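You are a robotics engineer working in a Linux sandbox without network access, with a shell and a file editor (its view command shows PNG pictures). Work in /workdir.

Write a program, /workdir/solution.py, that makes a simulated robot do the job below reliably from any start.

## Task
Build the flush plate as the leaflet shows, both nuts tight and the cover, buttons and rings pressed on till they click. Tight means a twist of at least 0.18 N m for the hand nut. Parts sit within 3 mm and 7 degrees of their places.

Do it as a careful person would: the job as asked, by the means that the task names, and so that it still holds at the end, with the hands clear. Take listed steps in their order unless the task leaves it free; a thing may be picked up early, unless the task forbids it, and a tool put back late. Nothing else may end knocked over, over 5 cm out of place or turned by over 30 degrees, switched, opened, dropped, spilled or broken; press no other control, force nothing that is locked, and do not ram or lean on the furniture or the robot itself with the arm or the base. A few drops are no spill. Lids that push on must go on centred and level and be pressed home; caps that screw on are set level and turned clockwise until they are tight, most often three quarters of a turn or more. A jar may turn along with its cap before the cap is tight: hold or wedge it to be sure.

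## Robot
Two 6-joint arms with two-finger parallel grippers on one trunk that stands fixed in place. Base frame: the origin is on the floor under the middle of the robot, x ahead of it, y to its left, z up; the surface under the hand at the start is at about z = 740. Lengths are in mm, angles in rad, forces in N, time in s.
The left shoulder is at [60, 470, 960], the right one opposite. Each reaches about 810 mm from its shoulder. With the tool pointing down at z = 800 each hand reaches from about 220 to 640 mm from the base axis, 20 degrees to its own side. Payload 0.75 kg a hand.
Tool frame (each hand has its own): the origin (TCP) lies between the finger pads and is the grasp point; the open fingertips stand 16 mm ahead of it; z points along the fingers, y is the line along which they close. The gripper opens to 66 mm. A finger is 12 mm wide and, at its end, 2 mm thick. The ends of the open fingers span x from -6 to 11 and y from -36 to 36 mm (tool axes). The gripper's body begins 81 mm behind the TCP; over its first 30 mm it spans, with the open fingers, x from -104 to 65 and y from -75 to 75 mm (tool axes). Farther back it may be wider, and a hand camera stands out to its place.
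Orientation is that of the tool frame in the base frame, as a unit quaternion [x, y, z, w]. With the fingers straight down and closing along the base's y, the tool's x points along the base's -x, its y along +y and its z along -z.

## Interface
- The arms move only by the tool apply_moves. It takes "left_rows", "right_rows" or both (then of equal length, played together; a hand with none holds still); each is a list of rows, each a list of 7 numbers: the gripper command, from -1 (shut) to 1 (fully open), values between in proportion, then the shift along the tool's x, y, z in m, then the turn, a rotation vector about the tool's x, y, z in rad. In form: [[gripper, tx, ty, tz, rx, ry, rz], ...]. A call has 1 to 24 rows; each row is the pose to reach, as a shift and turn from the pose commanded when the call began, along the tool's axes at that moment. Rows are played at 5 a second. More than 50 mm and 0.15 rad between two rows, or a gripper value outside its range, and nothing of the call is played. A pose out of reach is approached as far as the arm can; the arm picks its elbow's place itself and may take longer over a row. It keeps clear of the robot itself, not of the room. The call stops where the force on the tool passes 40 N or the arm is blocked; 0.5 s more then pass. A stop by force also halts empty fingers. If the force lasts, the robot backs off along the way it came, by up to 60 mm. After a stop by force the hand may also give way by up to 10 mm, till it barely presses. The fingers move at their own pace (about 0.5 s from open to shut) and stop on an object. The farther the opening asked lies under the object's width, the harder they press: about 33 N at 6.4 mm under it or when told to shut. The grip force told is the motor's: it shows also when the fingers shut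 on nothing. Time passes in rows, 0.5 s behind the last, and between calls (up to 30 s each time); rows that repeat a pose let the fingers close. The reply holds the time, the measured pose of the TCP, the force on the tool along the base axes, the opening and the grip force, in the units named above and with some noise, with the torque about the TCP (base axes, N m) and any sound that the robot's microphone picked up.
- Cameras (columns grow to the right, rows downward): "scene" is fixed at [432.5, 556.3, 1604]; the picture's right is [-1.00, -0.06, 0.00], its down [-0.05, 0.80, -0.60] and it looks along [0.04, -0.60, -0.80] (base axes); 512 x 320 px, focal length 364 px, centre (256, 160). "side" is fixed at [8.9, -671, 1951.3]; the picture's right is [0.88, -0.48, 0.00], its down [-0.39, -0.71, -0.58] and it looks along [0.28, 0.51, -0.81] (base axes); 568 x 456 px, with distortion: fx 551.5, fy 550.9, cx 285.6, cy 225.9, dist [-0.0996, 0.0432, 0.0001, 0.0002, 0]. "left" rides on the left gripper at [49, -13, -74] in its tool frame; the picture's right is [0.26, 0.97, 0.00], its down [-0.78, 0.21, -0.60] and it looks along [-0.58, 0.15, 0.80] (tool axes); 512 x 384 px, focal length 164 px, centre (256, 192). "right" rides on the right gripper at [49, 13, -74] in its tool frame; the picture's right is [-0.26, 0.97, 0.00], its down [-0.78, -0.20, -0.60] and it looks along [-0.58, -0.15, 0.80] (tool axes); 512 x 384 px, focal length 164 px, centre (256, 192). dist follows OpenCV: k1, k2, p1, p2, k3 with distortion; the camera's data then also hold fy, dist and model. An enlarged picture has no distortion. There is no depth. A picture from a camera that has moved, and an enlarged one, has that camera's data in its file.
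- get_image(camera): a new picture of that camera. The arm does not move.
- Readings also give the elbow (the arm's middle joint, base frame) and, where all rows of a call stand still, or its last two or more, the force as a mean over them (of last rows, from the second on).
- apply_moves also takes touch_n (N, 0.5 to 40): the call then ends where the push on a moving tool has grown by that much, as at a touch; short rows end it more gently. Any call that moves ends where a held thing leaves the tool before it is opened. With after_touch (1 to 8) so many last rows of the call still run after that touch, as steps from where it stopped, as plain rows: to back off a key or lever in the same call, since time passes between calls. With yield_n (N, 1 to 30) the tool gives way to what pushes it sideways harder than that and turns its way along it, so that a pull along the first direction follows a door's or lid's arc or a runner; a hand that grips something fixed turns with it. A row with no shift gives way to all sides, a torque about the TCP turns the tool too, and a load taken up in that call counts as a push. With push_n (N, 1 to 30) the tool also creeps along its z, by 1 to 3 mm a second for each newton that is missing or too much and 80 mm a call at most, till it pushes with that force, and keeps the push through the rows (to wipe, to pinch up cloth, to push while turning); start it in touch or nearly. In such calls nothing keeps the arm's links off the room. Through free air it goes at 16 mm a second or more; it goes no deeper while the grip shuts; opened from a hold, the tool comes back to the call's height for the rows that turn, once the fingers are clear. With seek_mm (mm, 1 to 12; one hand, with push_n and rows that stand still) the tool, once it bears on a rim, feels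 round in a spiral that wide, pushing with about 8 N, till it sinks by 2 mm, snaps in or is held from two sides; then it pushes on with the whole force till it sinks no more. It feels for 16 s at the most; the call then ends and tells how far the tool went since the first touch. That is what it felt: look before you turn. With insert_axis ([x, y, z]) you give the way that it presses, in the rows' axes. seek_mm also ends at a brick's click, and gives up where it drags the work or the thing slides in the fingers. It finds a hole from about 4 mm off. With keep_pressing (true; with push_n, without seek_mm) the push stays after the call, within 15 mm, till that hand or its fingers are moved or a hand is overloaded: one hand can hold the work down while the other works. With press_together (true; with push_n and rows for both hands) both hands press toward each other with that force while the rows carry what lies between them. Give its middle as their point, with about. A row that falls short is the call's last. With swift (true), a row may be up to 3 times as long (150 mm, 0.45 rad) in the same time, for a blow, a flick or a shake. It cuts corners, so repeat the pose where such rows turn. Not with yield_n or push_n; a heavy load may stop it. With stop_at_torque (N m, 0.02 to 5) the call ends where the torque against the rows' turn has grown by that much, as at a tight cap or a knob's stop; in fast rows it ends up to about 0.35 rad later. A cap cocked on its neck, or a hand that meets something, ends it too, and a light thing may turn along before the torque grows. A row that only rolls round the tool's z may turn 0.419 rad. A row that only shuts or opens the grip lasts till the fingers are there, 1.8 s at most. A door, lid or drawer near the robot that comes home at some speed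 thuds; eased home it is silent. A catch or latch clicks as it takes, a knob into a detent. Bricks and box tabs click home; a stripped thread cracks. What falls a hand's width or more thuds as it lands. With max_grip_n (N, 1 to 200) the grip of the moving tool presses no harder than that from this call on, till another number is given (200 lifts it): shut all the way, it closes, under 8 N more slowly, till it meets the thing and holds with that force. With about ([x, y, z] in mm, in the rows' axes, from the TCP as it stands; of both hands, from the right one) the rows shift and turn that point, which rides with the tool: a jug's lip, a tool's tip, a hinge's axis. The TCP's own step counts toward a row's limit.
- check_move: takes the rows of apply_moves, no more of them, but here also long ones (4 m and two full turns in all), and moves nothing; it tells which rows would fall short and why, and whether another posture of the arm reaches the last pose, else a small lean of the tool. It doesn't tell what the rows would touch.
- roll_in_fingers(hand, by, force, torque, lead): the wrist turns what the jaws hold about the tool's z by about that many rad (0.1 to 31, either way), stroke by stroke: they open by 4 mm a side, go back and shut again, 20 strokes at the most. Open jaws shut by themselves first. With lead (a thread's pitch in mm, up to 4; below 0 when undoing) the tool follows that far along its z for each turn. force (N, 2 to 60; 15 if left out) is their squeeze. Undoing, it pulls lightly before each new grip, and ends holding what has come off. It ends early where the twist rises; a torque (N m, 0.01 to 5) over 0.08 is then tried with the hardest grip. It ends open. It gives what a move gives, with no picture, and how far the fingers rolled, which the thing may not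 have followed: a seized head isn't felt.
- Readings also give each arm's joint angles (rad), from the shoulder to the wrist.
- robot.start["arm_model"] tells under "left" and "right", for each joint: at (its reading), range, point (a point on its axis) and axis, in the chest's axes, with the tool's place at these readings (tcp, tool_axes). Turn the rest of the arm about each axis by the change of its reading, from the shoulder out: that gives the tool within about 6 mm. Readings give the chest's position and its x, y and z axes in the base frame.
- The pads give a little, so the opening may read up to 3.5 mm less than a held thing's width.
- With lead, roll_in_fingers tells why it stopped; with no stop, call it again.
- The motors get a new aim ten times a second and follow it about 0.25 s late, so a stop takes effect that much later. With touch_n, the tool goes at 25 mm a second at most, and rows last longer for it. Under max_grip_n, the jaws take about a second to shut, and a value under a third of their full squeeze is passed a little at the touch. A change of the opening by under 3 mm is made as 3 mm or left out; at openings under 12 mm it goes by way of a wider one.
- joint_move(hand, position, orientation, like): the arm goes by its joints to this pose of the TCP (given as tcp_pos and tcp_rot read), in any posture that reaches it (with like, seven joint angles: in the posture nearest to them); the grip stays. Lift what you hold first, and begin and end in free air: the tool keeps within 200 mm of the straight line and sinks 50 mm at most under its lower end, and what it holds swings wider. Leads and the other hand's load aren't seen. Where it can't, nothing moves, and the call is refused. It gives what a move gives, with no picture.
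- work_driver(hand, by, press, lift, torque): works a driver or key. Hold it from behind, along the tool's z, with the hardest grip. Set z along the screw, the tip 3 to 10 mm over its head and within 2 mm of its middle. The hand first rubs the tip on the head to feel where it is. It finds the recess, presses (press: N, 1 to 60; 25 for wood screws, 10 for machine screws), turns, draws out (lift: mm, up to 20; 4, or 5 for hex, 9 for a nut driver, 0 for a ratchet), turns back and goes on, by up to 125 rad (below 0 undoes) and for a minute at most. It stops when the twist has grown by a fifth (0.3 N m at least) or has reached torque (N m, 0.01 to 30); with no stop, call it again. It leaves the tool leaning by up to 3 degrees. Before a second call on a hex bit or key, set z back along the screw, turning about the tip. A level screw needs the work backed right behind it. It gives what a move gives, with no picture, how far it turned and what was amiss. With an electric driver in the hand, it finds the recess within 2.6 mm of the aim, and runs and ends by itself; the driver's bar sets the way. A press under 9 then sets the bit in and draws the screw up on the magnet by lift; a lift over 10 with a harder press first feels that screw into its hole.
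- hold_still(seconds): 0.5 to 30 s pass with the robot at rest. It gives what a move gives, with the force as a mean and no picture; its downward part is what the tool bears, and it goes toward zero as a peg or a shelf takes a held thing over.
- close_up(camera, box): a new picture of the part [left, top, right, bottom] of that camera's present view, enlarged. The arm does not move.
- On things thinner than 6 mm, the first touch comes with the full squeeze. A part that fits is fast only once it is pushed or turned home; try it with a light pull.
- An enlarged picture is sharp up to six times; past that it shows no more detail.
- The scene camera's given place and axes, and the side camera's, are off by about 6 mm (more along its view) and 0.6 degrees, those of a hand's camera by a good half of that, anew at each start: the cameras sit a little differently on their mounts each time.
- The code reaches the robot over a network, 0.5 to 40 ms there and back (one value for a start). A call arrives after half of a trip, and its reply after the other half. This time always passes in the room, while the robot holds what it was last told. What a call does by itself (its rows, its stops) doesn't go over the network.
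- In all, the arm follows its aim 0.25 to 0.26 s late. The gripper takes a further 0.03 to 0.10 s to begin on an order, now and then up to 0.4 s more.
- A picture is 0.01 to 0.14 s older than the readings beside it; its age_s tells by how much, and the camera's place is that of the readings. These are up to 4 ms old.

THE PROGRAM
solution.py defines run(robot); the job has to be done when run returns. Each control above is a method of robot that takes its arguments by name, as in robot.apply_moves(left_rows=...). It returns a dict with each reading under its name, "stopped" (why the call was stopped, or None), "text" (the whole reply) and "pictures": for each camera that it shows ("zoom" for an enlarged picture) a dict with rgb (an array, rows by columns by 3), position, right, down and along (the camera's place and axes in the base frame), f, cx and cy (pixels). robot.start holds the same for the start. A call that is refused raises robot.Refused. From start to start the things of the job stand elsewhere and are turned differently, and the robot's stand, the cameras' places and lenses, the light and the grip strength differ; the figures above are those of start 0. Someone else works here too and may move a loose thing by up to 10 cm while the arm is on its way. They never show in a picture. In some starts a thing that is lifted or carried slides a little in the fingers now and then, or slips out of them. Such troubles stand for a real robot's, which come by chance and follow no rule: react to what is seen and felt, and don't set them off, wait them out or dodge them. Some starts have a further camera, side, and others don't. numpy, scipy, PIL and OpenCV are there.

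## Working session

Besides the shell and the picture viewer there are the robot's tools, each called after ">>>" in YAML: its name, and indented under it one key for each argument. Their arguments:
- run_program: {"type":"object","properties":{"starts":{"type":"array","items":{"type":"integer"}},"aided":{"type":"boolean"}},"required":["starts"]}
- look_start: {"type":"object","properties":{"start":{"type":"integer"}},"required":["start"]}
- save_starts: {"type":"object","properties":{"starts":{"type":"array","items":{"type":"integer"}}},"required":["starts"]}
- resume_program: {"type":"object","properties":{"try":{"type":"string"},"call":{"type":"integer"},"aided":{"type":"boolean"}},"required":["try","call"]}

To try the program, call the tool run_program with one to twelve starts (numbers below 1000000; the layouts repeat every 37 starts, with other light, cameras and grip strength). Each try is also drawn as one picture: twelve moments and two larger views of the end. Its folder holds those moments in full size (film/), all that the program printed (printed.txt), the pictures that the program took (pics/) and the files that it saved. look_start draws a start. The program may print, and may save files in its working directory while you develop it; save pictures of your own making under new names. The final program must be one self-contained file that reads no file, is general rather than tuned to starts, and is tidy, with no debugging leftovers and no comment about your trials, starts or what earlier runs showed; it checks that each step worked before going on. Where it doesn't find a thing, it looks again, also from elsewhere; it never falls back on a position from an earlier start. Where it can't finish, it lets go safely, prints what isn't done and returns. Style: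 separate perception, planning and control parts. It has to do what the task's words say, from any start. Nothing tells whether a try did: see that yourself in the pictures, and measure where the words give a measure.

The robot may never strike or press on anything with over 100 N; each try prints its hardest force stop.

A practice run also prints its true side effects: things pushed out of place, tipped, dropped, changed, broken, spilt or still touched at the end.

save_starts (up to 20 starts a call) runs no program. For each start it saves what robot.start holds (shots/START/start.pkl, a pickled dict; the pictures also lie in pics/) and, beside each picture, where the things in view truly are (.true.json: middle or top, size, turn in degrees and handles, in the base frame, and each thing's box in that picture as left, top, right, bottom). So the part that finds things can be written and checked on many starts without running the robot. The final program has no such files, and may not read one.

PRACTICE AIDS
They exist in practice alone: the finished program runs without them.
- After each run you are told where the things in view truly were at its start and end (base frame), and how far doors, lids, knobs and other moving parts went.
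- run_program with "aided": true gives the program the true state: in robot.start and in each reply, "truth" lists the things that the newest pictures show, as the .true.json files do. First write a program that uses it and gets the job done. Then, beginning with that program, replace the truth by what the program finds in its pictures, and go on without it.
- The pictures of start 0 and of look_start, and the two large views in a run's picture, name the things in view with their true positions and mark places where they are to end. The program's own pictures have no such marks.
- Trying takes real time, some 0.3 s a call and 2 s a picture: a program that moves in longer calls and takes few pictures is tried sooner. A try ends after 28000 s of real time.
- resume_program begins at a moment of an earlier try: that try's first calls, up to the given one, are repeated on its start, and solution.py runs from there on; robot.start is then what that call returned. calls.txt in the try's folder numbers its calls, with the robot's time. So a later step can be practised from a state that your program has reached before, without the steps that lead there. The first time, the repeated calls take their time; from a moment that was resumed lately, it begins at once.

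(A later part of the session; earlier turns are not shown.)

```bash
cd /workdir && cat src/e_plan.py src/f_arm.py
```

```text
# ======================================================================================
# Planning
# ======================================================================================

LONGEST_STRETCH = 596.0
TRAVEL_HEIGHT = 80.0  # of the fingertips and of what they hold
STROKE_STEP = 0.135  # turn round a nut in one row
TRAVEL_STEP = np.array([0.06, 0.06, 0.1, 0.12, 0.12, 0.13])  # of each joint in one row


class Grip:
    """A way to hold a part: the tool's pose in the part's frame, and the width between the pads."""

    def __init__(self, kind, pinch, tilt):
        x, y, heading, self.width, cost = pinch
        rotation = pointing(heading, tilt)
        height = kind.tips + 6 * np.cos(tilt) + 5 * abs(np.sin(tilt))
        self.tool = frame((x, y, height) - rotation @ PINCH, rotation)
        self.tilt, self.cost = tilt, cost + 2.5 * tilt ** 2
        self.opening = min(self.width + 14, 66)


def grips(kind):
    return [Grip(kind, pinch, tilt) for pinch in kind.pinches for tilt in np.radians(np.arange(-10, 51, 5))]


def clearance(points, bodies):
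    """For each point, its least distance from the bodies."""
    return np.min([body.shape.distance(put(inv(body.pose), points)) for body in bodies], axis=0)


def room_for_tool(poses, gap, bodies):
    """The least room that the hand has at these poses, after an allowance that grows up the hand."""
    local = tool_points(gap)
    allowance = 0.07 * norm(local - PINCH, axis=1).clip(10, 150) - 0.7
    points = np.vstack([put(pose, local) for pose in poses])
    return (clearance(points, bodies).reshape(len(poses), -1) - allowance).min()


def stretch_strain(stretch):
    return np.where((stretch > 200) & (stretch < LONGEST_STRETCH), (np.maximum(stretch - 545, 0) / 42) ** 2, np.inf)


def strain(calibration, tool, force=0.0):
    """How hard it is for an arm to work at a pose, pressing down; infinite where it cannot."""
    link = calibration.link
    cost = float(stretch_strain(link.stretch(inv(calibration.base) @ tool)))
    if np.isinf(cost):
        return cost
    q = calibration.true_joints(tool) - calibration.values[4:10]
    q[1] += 0.0025 * force
    if (q < link.low + 0.06).any() or (q > link.high - 0.03).any() or abs(q[3]) > 1.5 or q[4] < 0.25:
        return np.inf
    return cost + 0.15 * q[3] ** 2 + 0.12 * q[5] ** 2


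def best_tool(calibration, tools, gap, bodies, limit=np.inf, force=0.0):
    """The cost and the best of some tool poses, each of which is to be reached from above."""
    best = limit, None
    for cost, k in sorted((strain(calibration, tool, force), k) for k, tool in enumerate(tools)):
        if cost >= best[0]:
            break
        room = room_for_tool([raised(tools[k], height) for height in (0, 12, 30)], gap, bodies)
        cost += 2 * max(0, 1 - room / 2) ** 2
        if room > 0 and cost < best[0]:
            best = cost, tools[k]
    return best if best[1] is not None else (np.inf, None)


def spun(kind, pose, tool_in_part):
    """The tool poses for all the turns of a part that come to the same."""
    return [pose @ level(0, 0, 0, spin) @ tool_in_part for spin in kind.spins]


class Move:
    """One arm takes a part with a grip, at the tool pose `take`, and sets it down at `place`."""

    def __init__(self, arm, grip, take, place, cost):
        self.arm, self.grip, self.take, self.place, self.cost = arm, grip, take, place, cost


def plan_move(arms, kind, source, target, bodies):
    """The best move of a part from one pose to another, or None."""
    options = []
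    for arm in arms:
        for grip in grips(kind):
            ends = [spun(kind, pose, grip.tool) for pose in (source, target)]
            least = grip.cost + sum(min(strain(arm.calibration, tool) for tool in tools) for tools in ends)
            options.append((least, len(options), arm, grip, ends))
    best = None
    for least, _, arm, grip, (takes, sets) in sorted(options):
        if least >= (best.cost if best else np.inf):
            break
        take_cost, take = best_tool(arm.calibration, takes, grip.opening, bodies + [Body(kind.shape, source)])
        if take is not None:
            cost = grip.cost + take_cost + best_tool(arm.calibration, sets, grip.width + 8, bodies)[0]
            if cost < (best.cost if best else np.inf):
                best = Move(arm, grip, take, target, cost)
    return best


def grid(low, high, spacing):
    """The multiples of a spacing between two corners, as rows by columns by 2."""
    return np.stack(np.meshgrid(*[np.arange(np.ceil(a / spacing), b / spacing) * spacing for a, b in zip(low, high)],
                                indexing='ij'), -1)


def relief(cells, bodies):
    """The height of the bodies' tops over points."""
    eye = Z * 1e5
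    rays = unit(cells.reshape(-1, 2) @ np.eye(2, 3) - eye)
    hits = [body.shape.first_hit(put(inv(body.pose), eye), rays @ body.pose[:3, :3]) for body in bodies]
    return (eye[2] + np.min(hits, axis=0) * rays[:, 2]).reshape(cells.shape[:-1])


def free_places(kind, bodies):
    """Poses in which a part can stand on the board or on the back plate, and a cost for each."""
    cells, spots = grid(BOARD[0] - 100, BOARD[1] + 100, 2), grid(BOARD[0] + 36, BOARD[1] - 36, 8).reshape(-1, 2)
    heights, around = relief(cells, bodies), grid([-kind.radius] * 2, [kind.radius] * 2, 3).reshape(-1, 2)
    solids = [around[kind.shape.distance(np.c_[around, np.full(len(around), z)]) <= 0] for z in (1, kind.height - 4)]
    places, costs = [], []
    for floor in (0, PLATE_TOP):
        rooms = [2 * distance_transform_edt(heights < floor + z) - 1 for z in (1, 30 if kind is COVER else 1)]
        for yaw in np.arange(0, 2 * np.pi / len(kind.spins) - 0.01, np.pi / 12):
            under = [tuple(np.round((spots.T[:, :, None] + (turn(Z * yaw)[:2, :2] @ solid.T)[:, None]
                                     - cells[0, 0, :, None, None]) / 2).astype(int)) for solid in solids]
            room = np.minimum(*[room[covered].min(1) for room, covered in zip(rooms, under)])
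            free = (room > 2.5) & ((heights[under[0]] > floor - 1).mean(1) > 0.75)
            places += [level(x, y, floor, yaw) for x, y in spots[free]]
            costs += list(1.5 * np.maximum(0, 1 - room[free] / 14))
    return np.array(places).reshape(-1, 4, 4), np.array(costs)


def plan_relay(arms, kind, source, target, bodies):
    """A move to a free place from which the part can be taken on to its target, or None."""
    places, crowding = free_places(kind, bodies)
    costs = crowding.copy()
    for end in (source, target):
        least = np.full(len(places), np.inf)
        for arm in arms:
            for grip in grips(kind):
                cost = grip.cost + best_tool(arm.calibration, spun(kind, end, grip.tool), grip.opening, bodies)[0]
                if np.isfinite(cost):
                    tools = spun(kind, inv(arm.calibration.base) @ places, grip.tool)
                    least = np.minimum(least, cost + stretch_strain(arm.link.stretch(np.array(tools))).min(0))
        costs += least
    relays = []
    for _ in range(30):
        if len(relays) >= 4 or not np.isfinite(costs).any():
            break
        place, extra = places[costs.argmin()], crowding[costs.argmin()]
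        costs[(norm(places[:, :3, 3] - place[:3, 3], axis=1) < 20) & (places[:, :3, 0] @ place[:3, 0] > 0.99)] = np.inf
        first = plan_move(arms, kind, source, place, bodies)
        second = first and plan_move(arms, kind, place, target, bodies)
        if second:
            first.cost += second.cost + extra
            relays.append(first)
    return min(relays, key=lambda move: move.cost, default=None)


def within_reach(calibration, pose, stretch=585):
    """The pose, drawn toward the shoulder as far as the arm would be stretched more than that."""
    wrist = pose[:3, 3] - pose[:3, 2] * calibration.link.hand - put(calibration.base, calibration.link.shoulder)
    return shifted(pose, -unit(wrist) * max(0, norm(wrist) - stretch))


def route(calibration, start, goal, points, bodies):
    """Joint postures that take the hand up, across and down. `points` ride with the tool."""
    def room(postures):
        return [clearance(put(calibration.tool(q), points), bodies).min() for q in postures]

    ends = [within_reach(calibration, raised(pose, max(0, TRAVEL_HEIGHT - put(pose, points)[:, 2].min())), 592)
            for pose in (start, goal)]
    best = None
    for back in (0, 30, 60, 100, 150):
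        aside = [within_reach(calibration, shifted(end, (-back, 0, back / 3))) for end in ends] if back else []
        stops = [calibration.joints(pose, 1) for pose in (start, ends[0], *aside, ends[1], goal)]
        legs = [np.linspace(a, b, int(np.abs((b - a) / TRAVEL_STEP).max()) + 2)[1:] for a, b in zip(stops, stops[1:])]
        lack = min(25, *room([stops[1], stops[-2]])) - min(room(np.vstack(legs[1:-1])))
        if best is None or lack < best[0]:
            best = lack, np.vstack(legs)
        if lack < 3:
            break
    return best[1]


def plan_strokes(arm, nut, bodies):
    """The cost and the tool poses of the best clockwise stroke round a nut at this pose."""
    shoulder = put(arm.calibration.base, arm.link.shoulder)
    headings = np.arctan2(*(nut[:3, 3] - shoulder)[1::-1]) - np.arange(-12, 13) * STROKE_STEP
    best = np.inf, None
    for tilt in np.radians(np.arange(0, 51, 5)):
        tools = [level(*nut[:3, 3], heading) @ Grip(NUT, NUT.pinches[0], tilt).tool for heading in headings]
        strains = np.array([strain(arm.calibration, tool) for tool in tools])
        for k in np.flatnonzero(np.isfinite(strains)):
            if room_for_tool([tools[k]], 2 * NUT.radius + 14, bodies) < 0.5:
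                strains[k] = np.inf
        for first in range(len(tools)):
            for last in range(first + 5, len(tools) + 1):
                cost = 40 / (last - first - 1) + 4 * tilt ** 2 + strains[first:last].max()
                if cost < best[0]:
                    best = cost, tools[first:last]
    return best


def view_pose(arm, target, distance, lean, aside=0.0):
    """The tool's pose, leaning away from the shoulder, from which the camera looks at a point."""
    target, calibration = np.array(target, float), arm.calibration
    heading = np.arctan2(*(target - put(calibration.base, arm.link.shoulder))[1::-1])
    rotation = pointing(heading + aside, lean)
    camera = rotation @ calibration.camera_in_tool[:3]
    return within_reach(calibration, frame(target - camera[:, 2] * distance - camera[:, 3], rotation))


def parking_pose(arm):
    side = np.sign(arm.link.shoulder[1])
    return arm.calibration.base @ frame(arm.link.shoulder + (220, -90 * side, 40), pointing(-0.4 * side, 0.1))


def plan_press(arms, spot, gap, bodies):
    """The arm and the tool's pose with which the fingertips best press down on a spot."""
    best = np.inf, None, None
    for arm in arms:
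        for tilt in np.radians(np.arange(5, 51, 5)):
            rotations = [pointing(heading, tilt) for heading in np.arange(24) * np.pi / 12]
            tools = [frame(spot + 3 * Z - rotation @ TIP, rotation) for rotation in rotations]
            cost, tool = best_tool(arm.calibration, tools, gap, bodies, force=30)
            if cost + 4 * tilt ** 2 < best[0]:
                best = cost + 4 * tilt ** 2, arm, raised(tool, -3)
    return best[1:]


# ======================================================================================
# Control
# ======================================================================================

class Arm:
    """One arm with its hand and camera. Poses are true poses of the tool in the work frame."""

    SAG = np.array([0, 10, 0, 0, 0, 0]) / 1000  # how far a joint gives under the arm's weight
    PLAY = np.array([2.0, 15.5, 2.8, 2, 1.5, 2.5]) / 1000  # how far a joint's order leads before it moves
    STEP = np.array([0.5, 0.5, 0.8, 1.2, 1.2, 1.5]) / 1000  # the least turn that is worth an order
    STIFFNESS = np.array([43, 265, 227, 78, 37, 10.4]) * 1000  # N mm per rad
    OPEN = 66.0

    def __init__(self, robot, side):
        self.robot, self.side, start = robot, side, robot.start
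        model, chest = start['arm_model'][side], np.round(np.array(start['chest position']) / 5) * 5
        self.link = Linkage(model, chest)
        self.aim = self.link.forward(self.link.inverse(frame(model['tcp'] + chest, np.transpose(model['tool_axes']))))
        self.blank = Picture(start['pictures'][side])
        self.told_mount = inv(self.aim) @ self.blank.told
        self._read(start)
        self.order, self.slack, self.opening = self.q, self.SAG, self.OPEN
        self.calibration, self.load, self.hold, self.parked = None, None, None, False

    def _read(self, reply):
        side = self.side
        self.told = frame(reply[side + '_tcp_pos'], Rotation.from_quat(reply[side + '_tcp_rot']).as_matrix())
        self.q = self.link.fuse(self.told, reply[side + '_joint angles'])
        self.force, self.torque = np.array(reply[side + '_force']), np.array(reply[side + '_ft_torque'])
        self.gap, self.squeeze = reply[side + '_finger_gap'], reply[side + '_grip_force']
        self.reply = reply

    @property
    def pose(self):
        return self.calibration.tool(self.q)

    def send(self, orders, **options):
        """Plays joint orders, a row each or more. Tells whether they ran to their end."""
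        poses, last = [], self.aim
        for order in orders:
            step = step_between(last, self.link.forward(np.clip(order, self.link.low + 0.01, self.link.high - 0.01)))
            count = int(max(norm(step[:3]) / 48, norm(step[3:]) / 0.145)) + 1
            poses += [nudged(last, step * (k + 1) / count) for k in range(count)]
            last = poses[-1]
        for first in range(0, len(poses), 24):
            steps = [inv(self.aim) @ pose for pose in poses[first:first + 24]]
            rows = [[float(v) for v in (2 * self.opening / self.OPEN - 1, *s[:3, 3] / 1000, *turn_of(s[:3, :3]))]
                    for s in steps]
            self._read(self.robot.apply_moves(**{self.side + '_rows': rows}, **options))
            self.aim, self.order = poses[first + len(rows) - 1], np.clip(orders[-1], self.link.low + 0.01, self.link.high - 0.01)
            if self.reply['stopped']:
                self.aim, self.order, self.slack = self.told, self.q, self.SAG
                return False
        return True

    def follow(self, postures, rest=0, opening=None, afresh=True, **options):
        """Goes through joint postures, and takes up each joint's play where it turns round.

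        With an opening, the fingers move first. Unless it starts afresh, the orders keep what
        they lead the joints by."""
        start, orders = self.q, []
        if afresh:
            self.slack = np.clip(self.order - start + self.SAG, -self.PLAY, self.PLAY)
        if opening is not None:
            self.opening, orders = opening, [self.order]
        first = start - self.SAG + self.slack if afresh else self.order
        at, order, slack = start, first, self.slack
        for posture in postures:
            moves = np.abs(posture - at) > self.STEP
            taut = np.where(moves, np.sign(posture - at) * self.PLAY, slack)
            order = order + moves * (posture - at) + taut - slack
            at, slack = np.where(moves, posture, at), taut
            orders.append(order)
        if not self.send(orders + orders[-1:] * rest, **options):
            return False
        felt = np.clip(self.slack + (self.order - first) - (self.q - start), -self.PLAY, self.PLAY)
        self.slack = np.where(np.abs(at - start) > 0.015, slack, felt)
        return True

    def postures(self, goals, pace):
        """Postures along straight lines through the goals, about `pace` mm apart."""
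        last, postures = self.pose, []
        for goal in goals:
            step = step_between(last, goal)
            count = int(max(norm(step[:3]), 300 * norm(step[3:])) / pace) + 1
            postures += [self.calibration.joints(nudged(last, step * (k + 1) / count), 1) for k in range(count)]
            last = goal
        return postures

    def go(self, *goals, pace=28, **options):
        return self.follow(self.postures(goals, pace), **options)

    def set_gap(self, opening, **options):
        self.opening = float(np.clip(opening, 0, self.OPEN))
        self.send([self.order] * 3, **options)

    def miss(self, goal, point=np.zeros(3)):
        """How far a point of the tool is above its goal, and the step that it would still be off
        if the shoulder alone, the least precise joint, took it to that height."""
        pose = self.pose
        at, error = put(pose, point), np.r_[put(goal, point) - put(pose, point), step_between(pose, goal)[3:]]
        arc = self.jacobian(at)[:, 1]
        return -error[2], error - arc * error[2] / arc[2]

    def jacobian(self, at):
        base = self.calibration.base
        true = self.q + self.calibration.values[4:10]
        return np.kron(np.eye(2), base[:3, :3]) @ self.link.jacobian(true, put(inv(base), at))

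    def trim(self, goal, point, drop=0.0, gain=0.8, onward=0.0):
        """Corrects part of what the tool is off its goal, and lowers it along the shoulder's arc.
        The other joints also make up for a goal that sinks onward."""
        error, jacobian = self.miss(goal, point)[1], self.jacobian(put(self.pose, point))
        ahead = self.miss(raised(goal, -onward), point)[1] - error
        error[3:] -= np.clip(error[3:], (-0.008, -0.008, 0), (0.008, 0.008, 0))
        change = np.linalg.solve(jacobian, gain * error + ahead)
        change[1] -= drop / jacobian[2, 1]
        if drop >= 0 and -0.012 < change[1] < 0:
            change[1] = 0
        return self.follow([self.q + change / 2, self.q + change], afresh=False)

    def lean(self, force, point):
        """What the orders must lead by for a point of the tool to press down with a force."""
        return -force * self.jacobian(put(self.pose, point))[2] / self.STIFFNESS

    def bear(self, postures, force, point, **options):
        """Goes through postures while a point of the tool presses down."""
        self.slack = self.PLAY * (0, 1, 0, 0, 0, 0)
        lead = self.slack - self.SAG + self.lean(1, point) * np.reshape(force, (-1, 1))
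        return self.send(list(np.array(postures) + lead), **options)

    def rub(self, goal, point, width, force=3.0):
        """Slides a point of the tool in a spiral round its goal, under a light push."""
        jacobian = self.jacobian(put(goal, point))
        across = unit(jacobian[:3, 0])  # the waist is soft, so friction takes more of this way
        rows, offsets = 18, []
        for k in range(rows):
            radius = width * min(1, (k + 2) / (rows - 4))
            offsets.append(np.cross(across, Z) * radius * np.cos(k) + across * (radius + 2.5) * np.sin(k))
        middle = self.calibration.joints(goal)
        return self.bear([middle + np.linalg.solve(jacobian, np.r_[offset, 0, 0, 0])
                          for offset in [0 * Z, *offsets, 0 * Z, 0 * Z]], force, point)

    def snap(self, around=None):
        """A picture of the hand camera, or an enlarged one that holds the given points."""
        if around is None:
            picture = Picture(self.robot.get_image(camera=self.side)['pictures'][self.side])
        else:
            wide = self.blank
            wide.pose = self.calibration.camera(self.q)
            pixels = np.clip(wide.project(around)[0], 0, wide.size)
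            half = wide.size / 2 * np.clip(((np.ptp(pixels, axis=0) + 12) / wide.size).max(), 1 / 6, 0.9)
            middle = np.clip((pixels.min(0) + pixels.max(0)) / 2, half, wide.size - half)
            box = [int(round(v)) for v in (*(middle - half), *(middle + half))]
            picture = Picture(self.robot.close_up(camera=self.side, box=box)['pictures']['zoom'])
        self.q = self.link.inverse(picture.told @ inv(self.told_mount))
        picture.pose = self.calibration.camera(self.q)
        return picture
```

```bash
cd /workdir && cat src/h_job.py dev/job.py dev/harness.py dev/offline.py dev/build.py; echo ------; cat solution.py; echo -----; cat runs/030_start6/solution.py
```

```text
class Trouble(Exception):
    """A step did not work."""


class Builder:
    """The skills that build the flush plate."""

    def __init__(self, robot):
        self.robot, self.scene = robot, Scene()
        self.arms = [Arm(robot, side) for side in ('left', 'right')]

    # ----- Moving about and looking -----

    def travel(self, arm, goal):
        for other in self.arms:
            if other is not arm and not other.parked:
                other.parked = True
                self.move(other, parking_pose(other))
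        arm.parked = False
        self.move(arm, goal)

    def move(self, arm, goal):
        points = tool_points(max(arm.gap, arm.opening))
        if arm.load:
            points = np.vstack([points, arm.load.corners(arm.hold)])
        if not arm.follow(route(arm.calibration, arm.pose, goal, points, self.scene.obstacles()), rest=1):
            raise Trouble('the %s arm was stopped on its way' % arm.side)

    def look(self, arm, *details, close=False):
        """Takes a picture and enlargements round sets of points, and places the camera by them."""
        pictures = [arm.snap()] + [arm.snap(points) for points in details]
        self.scene.locate(arm, pictures, close)
        return pictures[1:]

    def get_bearings(self):
        start, scene = self.robot.start['pictures'], self.scene
        place = board_places([(Picture(start['scene']), 2.0)], scene.fixed, 749)[0][0]
        for arm in self.arms:
            picture = Picture(start[arm.side])
            picture.pose = arm.told_mount
            match = Match([picture], [Body(fingers_shape(arm.gap))], spread(3, 0.007), arm.told_mount[:3, 3])
            arm.calibration = Calibration(arm.link, place, inv(match.moved(np.eye(4))) @ arm.told_mount,
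                                          match.cov_after + spread(0.1, 0.001))
            picture.pose = arm.calibration.camera(arm.q)
            scene.locate(arm, [picture])
        self.arms[1].parked = True
        for arm, side in zip(self.arms, (1, -1)):
            for x, y, distance, lean in ((-60, 60, 300, -0.2), (-40, 230, 300, -0.35), (0, 30, 200, 0.3)):
                self.travel(arm, view_pose(arm, (x, y * side, 0), distance, lean))
                self.look(arm)

    def see_part(self, arm, part, shift=(3, 3, 0.7), tilt=0.002):
        match = self.scene.match_part(arm, self.look(arm, part.corners()), part, part.pose, shift, tilt)
        part.pose = match.moved(part.pose)
        return match

    def see_load(self, arm, slide, target=None):
        """Measures how the load lies in the fingers, and where the assembly is below it."""
        details = [arm.load.corners(arm.pose @ arm.hold)]
        if target is not None:
            details.append(box_points(target[:3, 3] - (60, 60, 0), target[:3, 3] + (60, 60, 5), 200))
        match = self.scene.match_load(arm, self.look(arm, *details, close=target is not None)[:1], slide)
        arm.hold = inv(arm.pose) @ match.moved(arm.pose @ arm.hold)
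        return match

    # ----- Fine moves -----

    def line_up(self, arm, goal, point, hover, tolerance=0.8):
        """Brings a point of the tool over its goal."""
        for k in range(5):
            height, error = arm.miss(goal, point)
            if norm(error[:2]) < tolerance and abs(error[5]) < tolerance * 0.01 and 0 < height < hover + 5:
                break
            drop = 0 if 2 < height < hover + 3 else height - hover
            arm.trim(goal, point, drop, gain=0.6 if k else 0.9)

    def lower(self, arm, goal, point, straight=0.0, limit=6.0):
        """Goes down to a goal, the last part of the way straight, unless the tool bears on
        something before. Gives the height that is left."""
        aim = min(straight, arm.miss(goal, point)[0])
        for k in range(20):
            height = arm.miss(goal, point)[0]
            if height < 1.3 or (k and arm.force[2] > limit):
                break
            drop = np.clip(0.7 * height, min(height - 0.3, 2), max(5, 0.7 * (height - straight)))
            onward = max(0, aim - height + drop) if height < straight - 0.5 else 0
            arm.trim(raised(goal, aim), point, drop, 0.6, onward)
            aim -= onward
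        return arm.miss(goal, point)[0]

    def sink(self, arm, goal, point, depth):
        """Lowers the load by a depth to its goal, and feels round for the way in where it catches."""
        height = self.lower(arm, goal, point, depth, limit=5)
        for width in (1.5, 2.2, 3.0):
            if height < 1.5:
                break
            arm.rub(raised(goal, height), point, width)
            if arm.miss(goal, point)[0] < height - 1:
                height = self.lower(arm, goal, point, depth)
        return height

    # ----- Taking and setting down -----

    def take(self, part, move):
        arm, grip, kind = move.arm, move.grip, part.kind
        tool_in_part, clear = inv(part.pose) @ move.take, kind.height - kind.tips
        arm.opening = grip.opening
        self.travel(arm, raised(move.take, clear + 22))
        self.see_part(arm, part)
        tool = part.pose @ tool_in_part
        arm.go(raised(tool, clear + 7), pace=6)
        self.line_up(arm, raised(tool, clear), PINCH, 4, 1.5)
        self.lower(arm, tool, PINCH, clear)
        arm.set_gap(0, max_grip_n=kind.squeeze)
        if arm.gap < grip.width - 5:
            raise Trouble('the fingers missed the ' + part.name)
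        hold = inv(arm.pose) @ part.pose
        arm.load, arm.hold, part.pose = part, shifted(hold, -Y * put(hold @ tool_in_part, PINCH)[1]), None
        arm.go(raised(arm.pose, 25), pace=8)
        self.see_load(arm, 1.5)

    def choose_target(self, arm, place):
        """The place, turned as suits the arm and raised as far as the fingertips need."""
        for height in (0, 1.5, 3, 5, 8):
            tools = spun(arm.load.kind, raised(place, height), inv(arm.hold))
            tool = best_tool(arm.calibration, tools, arm.gap + 8, self.scene.obstacles())[1]
            if tool is not None:
                return tool @ arm.hold
        raise Trouble('the place of the %s is out of reach' % arm.load.name)

    @staticmethod
    def tool_for(arm, target, height):
        """The tool's pose that has the load upright at a height over a target."""
        rotation = target[:3, :3]
        if arm.load.kind.round:
            now = arm.pose @ arm.hold
            rotation = turn(turn_between(now[:3, 2], Z)) @ now[:3, :3]
        return frame((*target[:2, 3], height), rotation) @ inv(arm.hold)

    def insert(self, arm):
        """Puts the load on what takes it."""
        part = arm.load
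        target = self.choose_target(arm, part.at(part.rest))
        over = level(0, 0, part.entry - target[2, 3]) @ target @ inv(arm.hold)
        self.travel(arm, raised(over, 29))
        arm.go(raised(over, 14), pace=6)
        depth = part.entry - target[2, 3]
        for attempt in range(4):
            self.line_up(arm, self.tool_for(arm, target, part.entry), arm.hold[:3, 3], 8, 2)
            self.see_load(arm, 0.7, part.at(part.entry))
            goal, point = self.tool_for(arm, target, part.entry), arm.hold[:3, 3]
            self.line_up(arm, goal, point, 5)
            if self.sink(arm, raised(goal, -depth), point, depth) < depth - 4:
                return
            arm.go(raised(goal, 6), pace=5)
        raise Trouble('the %s does not go in' % part.name)

    def release(self, arm):
        part = arm.load
        arm.bear([arm.q] * 2, 0, PINCH)
        arm.load, part.pose = None, arm.pose @ arm.hold
        arm.set_gap(arm.gap + 10)
        arm.go(raised(arm.pose, 40), pace=8)
"""dev wrappers: prints, pictures, truth"""
from harness import *
import functools
B=Builder
def say(s,*a): print('[%d]'%s.robot.n,*a)
def from_truth(s,T,parts):
    T=list(T)
    for p in parts:
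        c=[t for t in T if t['name']==TRUTH.get(p.name,p.name)]
        if p.pose is not None: c.sort(key=lambda t:norm(t['centre'][:2]-s.o[:2]-p.pose[:2,3]))
        if not c: print('no truth for',p.name); continue
        t=c[0]; T.remove(t)
        p.pose=level(t['centre'][0]-s.o[0],t['centre'][1]-s.o[1],t['foot_top_z'][0]-749,0 if p.kind.round else np.radians(t['yaw']+90))
def tell(s,p,at=None):
    if not hasattr(s.robot,'last_truth') or not hasattr(s,'o'): return
    c=[t for t in s.robot.last_truth if t['name']==TRUTH.get(p.name,p.name)]; at=p.seat[:3,3] if at is None else at
    if c:
        t=min(c,key=lambda t:norm(t['centre']-s.o-at)); print('     truth',p.name,t['centre']-s.o,t['yaw'],t['tilt'],np.array(t['foot_top_z'])-749)
def show(s,a,pic,tag,extra=()):
    im=draw(pic,s.scene.things()+s.scene.hand(a)+list(extra),scale=2,spacing=6)
    cv2.imwrite('v%04d_%s.jpg'%(s.robot.n,tag),im[...,::-1])
def state(s,a,tag=''):
    if a.load: P=a.pose@a.hold; say(s,'   ',tag,P[:3,3]-np.r_[a.load.seat[:2,3],0],'axis',P[:2,2]*1e3,'F',a.force)
    else: say(s,'   ',tag,put(a.pose,PINCH),'F',a.force)
def wrapm(cls,name):
    def deco(f):
        orig=getattr(cls,name)
        setattr(cls,name,lambda s,*a,**k:f(orig,s,*a,**k))
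    return deco
NOW={}
@wrapm(Arm,'_read')
def _(o,s,r):
    o(s,r)
    if r.get('stopped'): print('   STOP',r['stopped'])
    if r.get('heard'): print('   HEARD',repr(r['heard']))
@wrapm(Scene,'locate')
def _(o,s,a,pics,close=False):
    m=o(s,a,pics,close); NOW['pics']=pics
    if m.share<.5 or norm(m.step[:3])>3 or close: print('      locate',a.side,m.step*MR,'share %.2f n %d'%(m.share,m.count))
    return m
@wrapm(B,'see_part')
def _(o,s,a,p,*r,**k):
    m=o(s,a,p,*r,**k); say(s,'  part',p.name,m.step*MR,'share %.2f n %d'%(m.share,m.count),p.pose[:3,3]); show(s,a,NOW['pics'][1],'part'); return m
@wrapm(B,'see_load')
def _(o,s,a,*r,**k):
    m=o(s,a,*r,**k); A=np.kron(np.eye(2),a.pose[:3,:3]); P=a.pose@a.hold
    say(s,'  held',A.T@m.step*MR,'share %.2f n %d'%(m.share,m.count),'at',P[:3,3],'axis',P[:2,2]*1e3); show(s,a,NOW['pics'][1],'held'); return m
@wrapm(B,'line_up')
def _(o,s,a,g,pt,*r,**k):
    n=s.robot.n; o(s,a,g,pt,*r,**k); h,e=a.miss(g,pt); say(s,'    up %d h %.1f'%(s.robot.n-n,h),e*MR)
@wrapm(B,'lower')
def _(o,s,a,g,pt,*r,**k):
    n=s.robot.n; h=o(s,a,g,pt,*r,**k); say(s,'    low %d h %.1f'%(s.robot.n-n,h),a.miss(raised(g,h),pt)[1]*MR,'Fz',a.force[2]); return h
@wrapm(Arm,'rub')
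def _(o,s,g,pt,w,*r,**k):
    x=o(s,g,pt,w,*r,**k); print('        rub',w,'h %.1f'%s.miss(g,pt)[0],'Fz',s.force[2]); return x
@wrapm(B,'take')
def _(o,s,p,m):
    say(s,'TAKE',p.name,m.arm.side,'tilt',round(np.degrees(m.grip.tilt)),'w',m.grip.width,'cost %.1f'%m.cost); o(s,p,m); say(s,'  gap',m.arm.gap,m.arm.squeeze)
def fresh(s):
    for p,q in zip(s.scene.parts,parts_list()): p.seat,p.entry,p.rest=q.seat,q.entry,q.rest
def begin(robot):
    s=B(Log(robot)); s.o=origin(robot.start['truth']); from_truth(s,robot.start['truth'],s.scene.parts); s.get_bearings(); return s
def byname(s): return {p.name:p for p in s.scene.parts}
"""dev harness: logging, checkpoints, resume"""
import sys,pickle,os,time,io,json,glob
sys.path.insert(0,'/workdir/dev')
import built
from built import *
from sheet import sheet
np.set_printoptions(precision=2,suppress=True,linewidth=200)
MR=np.array([1,1,1,1e3,1e3,1e3])
KINDS={n:v for n,v in vars(built).items() if isinstance(v,Kind)}
class Log:
    def __init__(s,robot,first=0):
        s._r=robot; s.start=robot.start; s.Refused=robot.Refused; s.calls=[('start',{},robot.start,None)]; s.first=first; s.tag=None; s.truth={}; s._t(robot.start)
    def _t(s,r):
        if r.get('truth'): s.last_truth=r['truth']
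    @property
    def n(s): return s.first+len(s.calls)-1
    def __getattr__(s,k):
        f=getattr(s._r,k)
        def g(**kw):
            r=f(**kw); s._t(r); c=dict(r)
            if c.get('pictures'):
                c['pictures']={n:dict(p,rgb=cv2.imencode('.jpg',p['rgb'],[1,97])[1]) for n,p in c['pictures'].items()}
            s.calls.append((k,kw,c,s.tag)); return r
        return g
    def save(s): pickle.dump((s.first,s.calls),open('log.pkl','wb'))
def load_log(run):
    first,calls=pickle.load(open(glob.glob('/workdir/runs/%s*/log.pkl'%run)[0],'rb'))
    for c in calls[1:]:
        for p in (c[2].get('pictures') or {}).values(): p['rgb']=cv2.imdecode(p['rgb'],1)
    return first,calls
def dump(job,name):
    ids={id(v):('kind',n) for n,v in KINDS.items()}; ids.update({id(v.shape):('shape',n) for n,v in KINDS.items()}); ids[id(job.robot)]=('robot','')
    class P(pickle.Pickler):
        def persistent_id(s,o): return ids.get(id(o))
    P(open('ck_%04d_%s.pkl'%(job.robot.n,name.replace(' ','_')),'wb')).dump(job)
def restore(robot,run,name):
    f=sorted(glob.glob('/workdir/runs/%s*/ck_*%s*.pkl'%(run,name)))[-1]; R=Log(robot,int(f.split('ck_')[1][:4])) if robot else None
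    class U(pickle.Unpickler):
        def persistent_load(s,i): return R if i[0]=='robot' else KINDS[i[1]] if i[0]=='kind' else KINDS[i[1]].shape
    return U(open(f,'rb')).load()
def draw(pic,bodies,screens=(),scale=2,spacing=4,im=None,col=(0,255,0)):
    if im is None: im=cv2.resize(pic.rgb.astype(np.uint8),None,fx=scale,fy=scale,interpolation=cv2.INTER_CUBIC)
    o=Outline(pic,bodies,screens,spacing)
    for p,w in zip(o.pixels,o.weights):
        cv2.circle(im,tuple(int(round(x*16)) for x in ((p+.5)*scale-.5)),int(7*scale),col if w>.9 else (255,0,255),-1,cv2.LINE_AA,4)
    return im
def shot(n):
    s=pickle.load(open('/workdir/shots/%d/start.pkl'%n,'rb')); T=list({(t['name'],tuple(t['centre'])):t for f in glob.glob('/workdir/shots/%d/pics/*.true.json'%n) for t in json.load(open(f))['things']}.values())
    return s,T
def origin(T):
    for name,d in (('back plate',(0,0)),('flush plate board',(30,-10))):
        for t in T:
            if t['name']==name: return np.array([t['centre'][0]-d[0],t['centre'][1]-d[1],749.])
TRUTH={'far hand nut':'hand nut','near hand nut':'hand nut','spring on the red rod':'return spring','spring on the blue rod':'return spring'}
from harness import *
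import job
CENTRES={0:(472,-35),1:(472,65),2:(422,65),3:(422,-85),4:(522,65),5:(472,65),6:(472,15),7:(572,-35),8:(422,115),9:(472,-35),10:(472,15),11:(422,65),12:(522,115),13:(522,65),14:(572,15),15:(472,15),16:(522,-85),17:(472,-35),18:(472,15),19:(422,65),20:(522,-85),21:(422,15),22:(522,15),23:(422,15)}
def fake(n):
    st,T=shot(n); R=type('R',(),{'start':st,'n':0})(); s=Builder(R); s.o=np.array([*CENTRES[n],749.])
    for a in s.arms: a.calibration=Calibration(a.link,level(*s.o),a.told_mount,spread(1,.01))
    job.from_truth(s,T,s.scene.parts); return s,T
def txt(m): return '--' if m is None else '%s%d/%.1f'%(m.arm.side[0],round(np.degrees(m.grip.tilt)),m.cost)
if __name__=='__main__':
    for n in map(int,sys.argv[1:]):
        s,T=fake(n); out=[]; t=time.time()
        for p in s.scene.parts:
            if p.pose is None: out.append('?'); continue
            args=s.arms,p.kind,p.pose,p.at(p.rest+(2 if 'ring' in p.name.split() else 0)),s.scene.obstacles(p)
            m=plan_move(*args); out.append(txt(m))
            if m is None:
                m=plan_relay(*args); out.append('{%s %s}'%(txt(m),m and np.round([*m.place[:3,3],np.degrees(yaw_of(m.place))])))
            if p.kind is NUT:
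                c=[plan_strokes(a,p.seat,s.scene.obstacles(p)) for a in s.arms]; k=int(c[1][0]<c[0][0]); tools=c[k][1]
                out.append('[%s %s]'%('lr'[k],tools and '%d %d'%(round(np.degrees(np.arccos(-tools[0][2,2]))),np.degrees(STROKE_STEP*(len(tools)-1)))))
            p.pose=p.seat
        print(n,s.o[:2],' '.join(out),'%.0fs'%(time.time()-t),flush=True)
"""concatenate src into dev/built.py ; with argument 'final' also into solution.py"""
import glob,sys
s=''.join(open(f).read() for f in sorted(glob.glob('/workdir/src/*.py')))
open('/workdir/dev/built.py','w').write(s)
if 'final' in sys.argv: open('/workdir/solution.py','w').write(s)
------
import sys; sys.path.insert(0,'/workdir/dev')
from job import *
def run(robot):
    s=begin(robot); dump(s,'begun')
    try: main(s)
    finally: s.robot.save()
def tighten(s,p):
    cost,tools,a=min([(*plan_strokes(a,p.seat,s.scene.obstacles(p)),a) for a in s.arms],key=lambda x:x[0])
    print('strokes',a.side,np.degrees(np.arccos(-tools[0][2,2])),len(tools))
    a.opening=42; up=p.pose[2,3]-p.seat[2,3]
    s.travel(a,raised(tools[0],up+32)); s.look(a,p.corners(),close=True); a.go(raised(tools[0],up+18),pace=6)
    s.line_up(a,raised(tools[0],up+12),PINCH,4,1.5); s.lower(a,raised(tools[0],up),PINCH,12)
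    turned=0; high=0
    while high<3 and turned<48:
        now=[raised(t,max(0,up-turned/2/np.pi)) for t in tools]; Q=[a.calibration.joints(t) for t in now]
        for k in range(3):
            h,e=a.miss(now[0],PINCH)
            if norm(e[:2])<2 and abs(h)<2.5: break
            a.trim(now[0],PINCH,h if abs(h)>2 else 0)
        a.set_gap(0,max_grip_n=24); txt='%5.1f k%d h %.1f e %.1f gap %.1f %.0f |'%(turned,k,h,norm(e[:2]),a.gap,a.squeeze)
        half=len(Q)//2
        for part in (Q[:half+1],Q[half+1:]):
            a.bear(part+part[-1:]*2,4,PINCH)
            J=a.link.jacobian(a.q); tau=J.T@np.r_[a.force,a.torque*1000]/1000
            dq=np.linalg.solve(a.jacobian(p.seat[:3,3]+Z*12),[0,0,0,0,0,1])
            txt+=' T %.2f/%.2f Fz %.0f dz %.1f tau %s'%(a.torque[2],tau@dq,a.force[2],put(a.pose,PINCH)[2]-put(now[0],PINCH)[2],tau)
            if part is not Q[half+1:] and len(part)==half+1: mid=tau@dq
        turned+=STROKE_STEP*(len(Q)-1); say(s,txt)
        if turned>36: dump(s,'t%d'%turned)
        a.bear(Q[-1:],0,PINCH); a.follow(Q[-2::-1],rest=1,opening=42)
    a.go(raised(a.pose,35),pace=8); s.see_part(a,p,(1,1,4),.02); tell(s,p)
def main(s):
    for p in s.scene.parts[:2]:
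        m=plan_move(s.arms,p.kind,p.pose,p.seat,s.scene.obstacles(p)); a=m.arm
        s.take(p,m); s.insert(a); state(s,a,'in')
        s.release(a); s.see_part(a,p,(2,2,3),.05); tell(s,p)
        if p.kind is NUT: dump(s,p.name+' on'); tighten(s,p)
        p.pose=p.seat; p.seated=True
        dump(s,p.name+' off')
-----
import sys; sys.path.insert(0,'/workdir/dev')
from job import *
def run(robot):
    s=restore(robot,'029','large_trim_ring_held'); fresh(s); s.robot._t(robot.start)
    try: main(s)
    finally: s.robot.save()
def press(s,p,gap):
    spot=np.r_[p.seat[:2,3],p.pose[2,3]+p.kind.height]
    a,tool=plan_press(s.arms,spot,gap,s.scene.obstacles()); a.opening=gap
    print('press',a.side,np.degrees(np.arccos(-tool[2,2])))
    s.travel(a,raised(tool,25)); s.look(a,p.corners(),close=True); a.go(raised(tool,8),pace=6)
    s.line_up(a,tool,TIP,4,1.2); show(s,a,a.snap(p.corners()),'pre')
    q=a.calibration.joints(tool); last=0
    for f in (4,8,12,16,20,24,28,32):
        ok=a.bear([q]*3,[(last+f)/2,f,f],TIP); last=f; state(s,a,'press %d'%f)
        if not ok or a.reply.get('heard'): break
    show(s,a,a.snap(p.corners()),'pressed')
    a.bear([q]*3,[last/2,0,0],TIP); state(s,a,'eased'); a.go(raised(a.pose,30),pace=8)
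    s.see_part(a,p,(2,2,3),.05); tell(s,p)
def main(s):
    for p in s.scene.parts[8:10]: p.pose=p.seat
    for p in s.scene.parts[10:]:
        a=s.arms[0]
        if not a.load:
            m=plan_move(s.arms,p.kind,p.pose,raised(p.seat,3),s.scene.obstacles(p)); a=m.arm
            s.take(p,m); dump(s,p.name+' held')
        s.insert(a); state(s,a,'in'); dump(s,p.name+' in')
        s.release(a); s.see_part(a,p,(2,2,3),.05); tell(s,p)
        press(s,p,2*p.kind.radius-8); p.seated=True; dump(s,p.name+' done')
```

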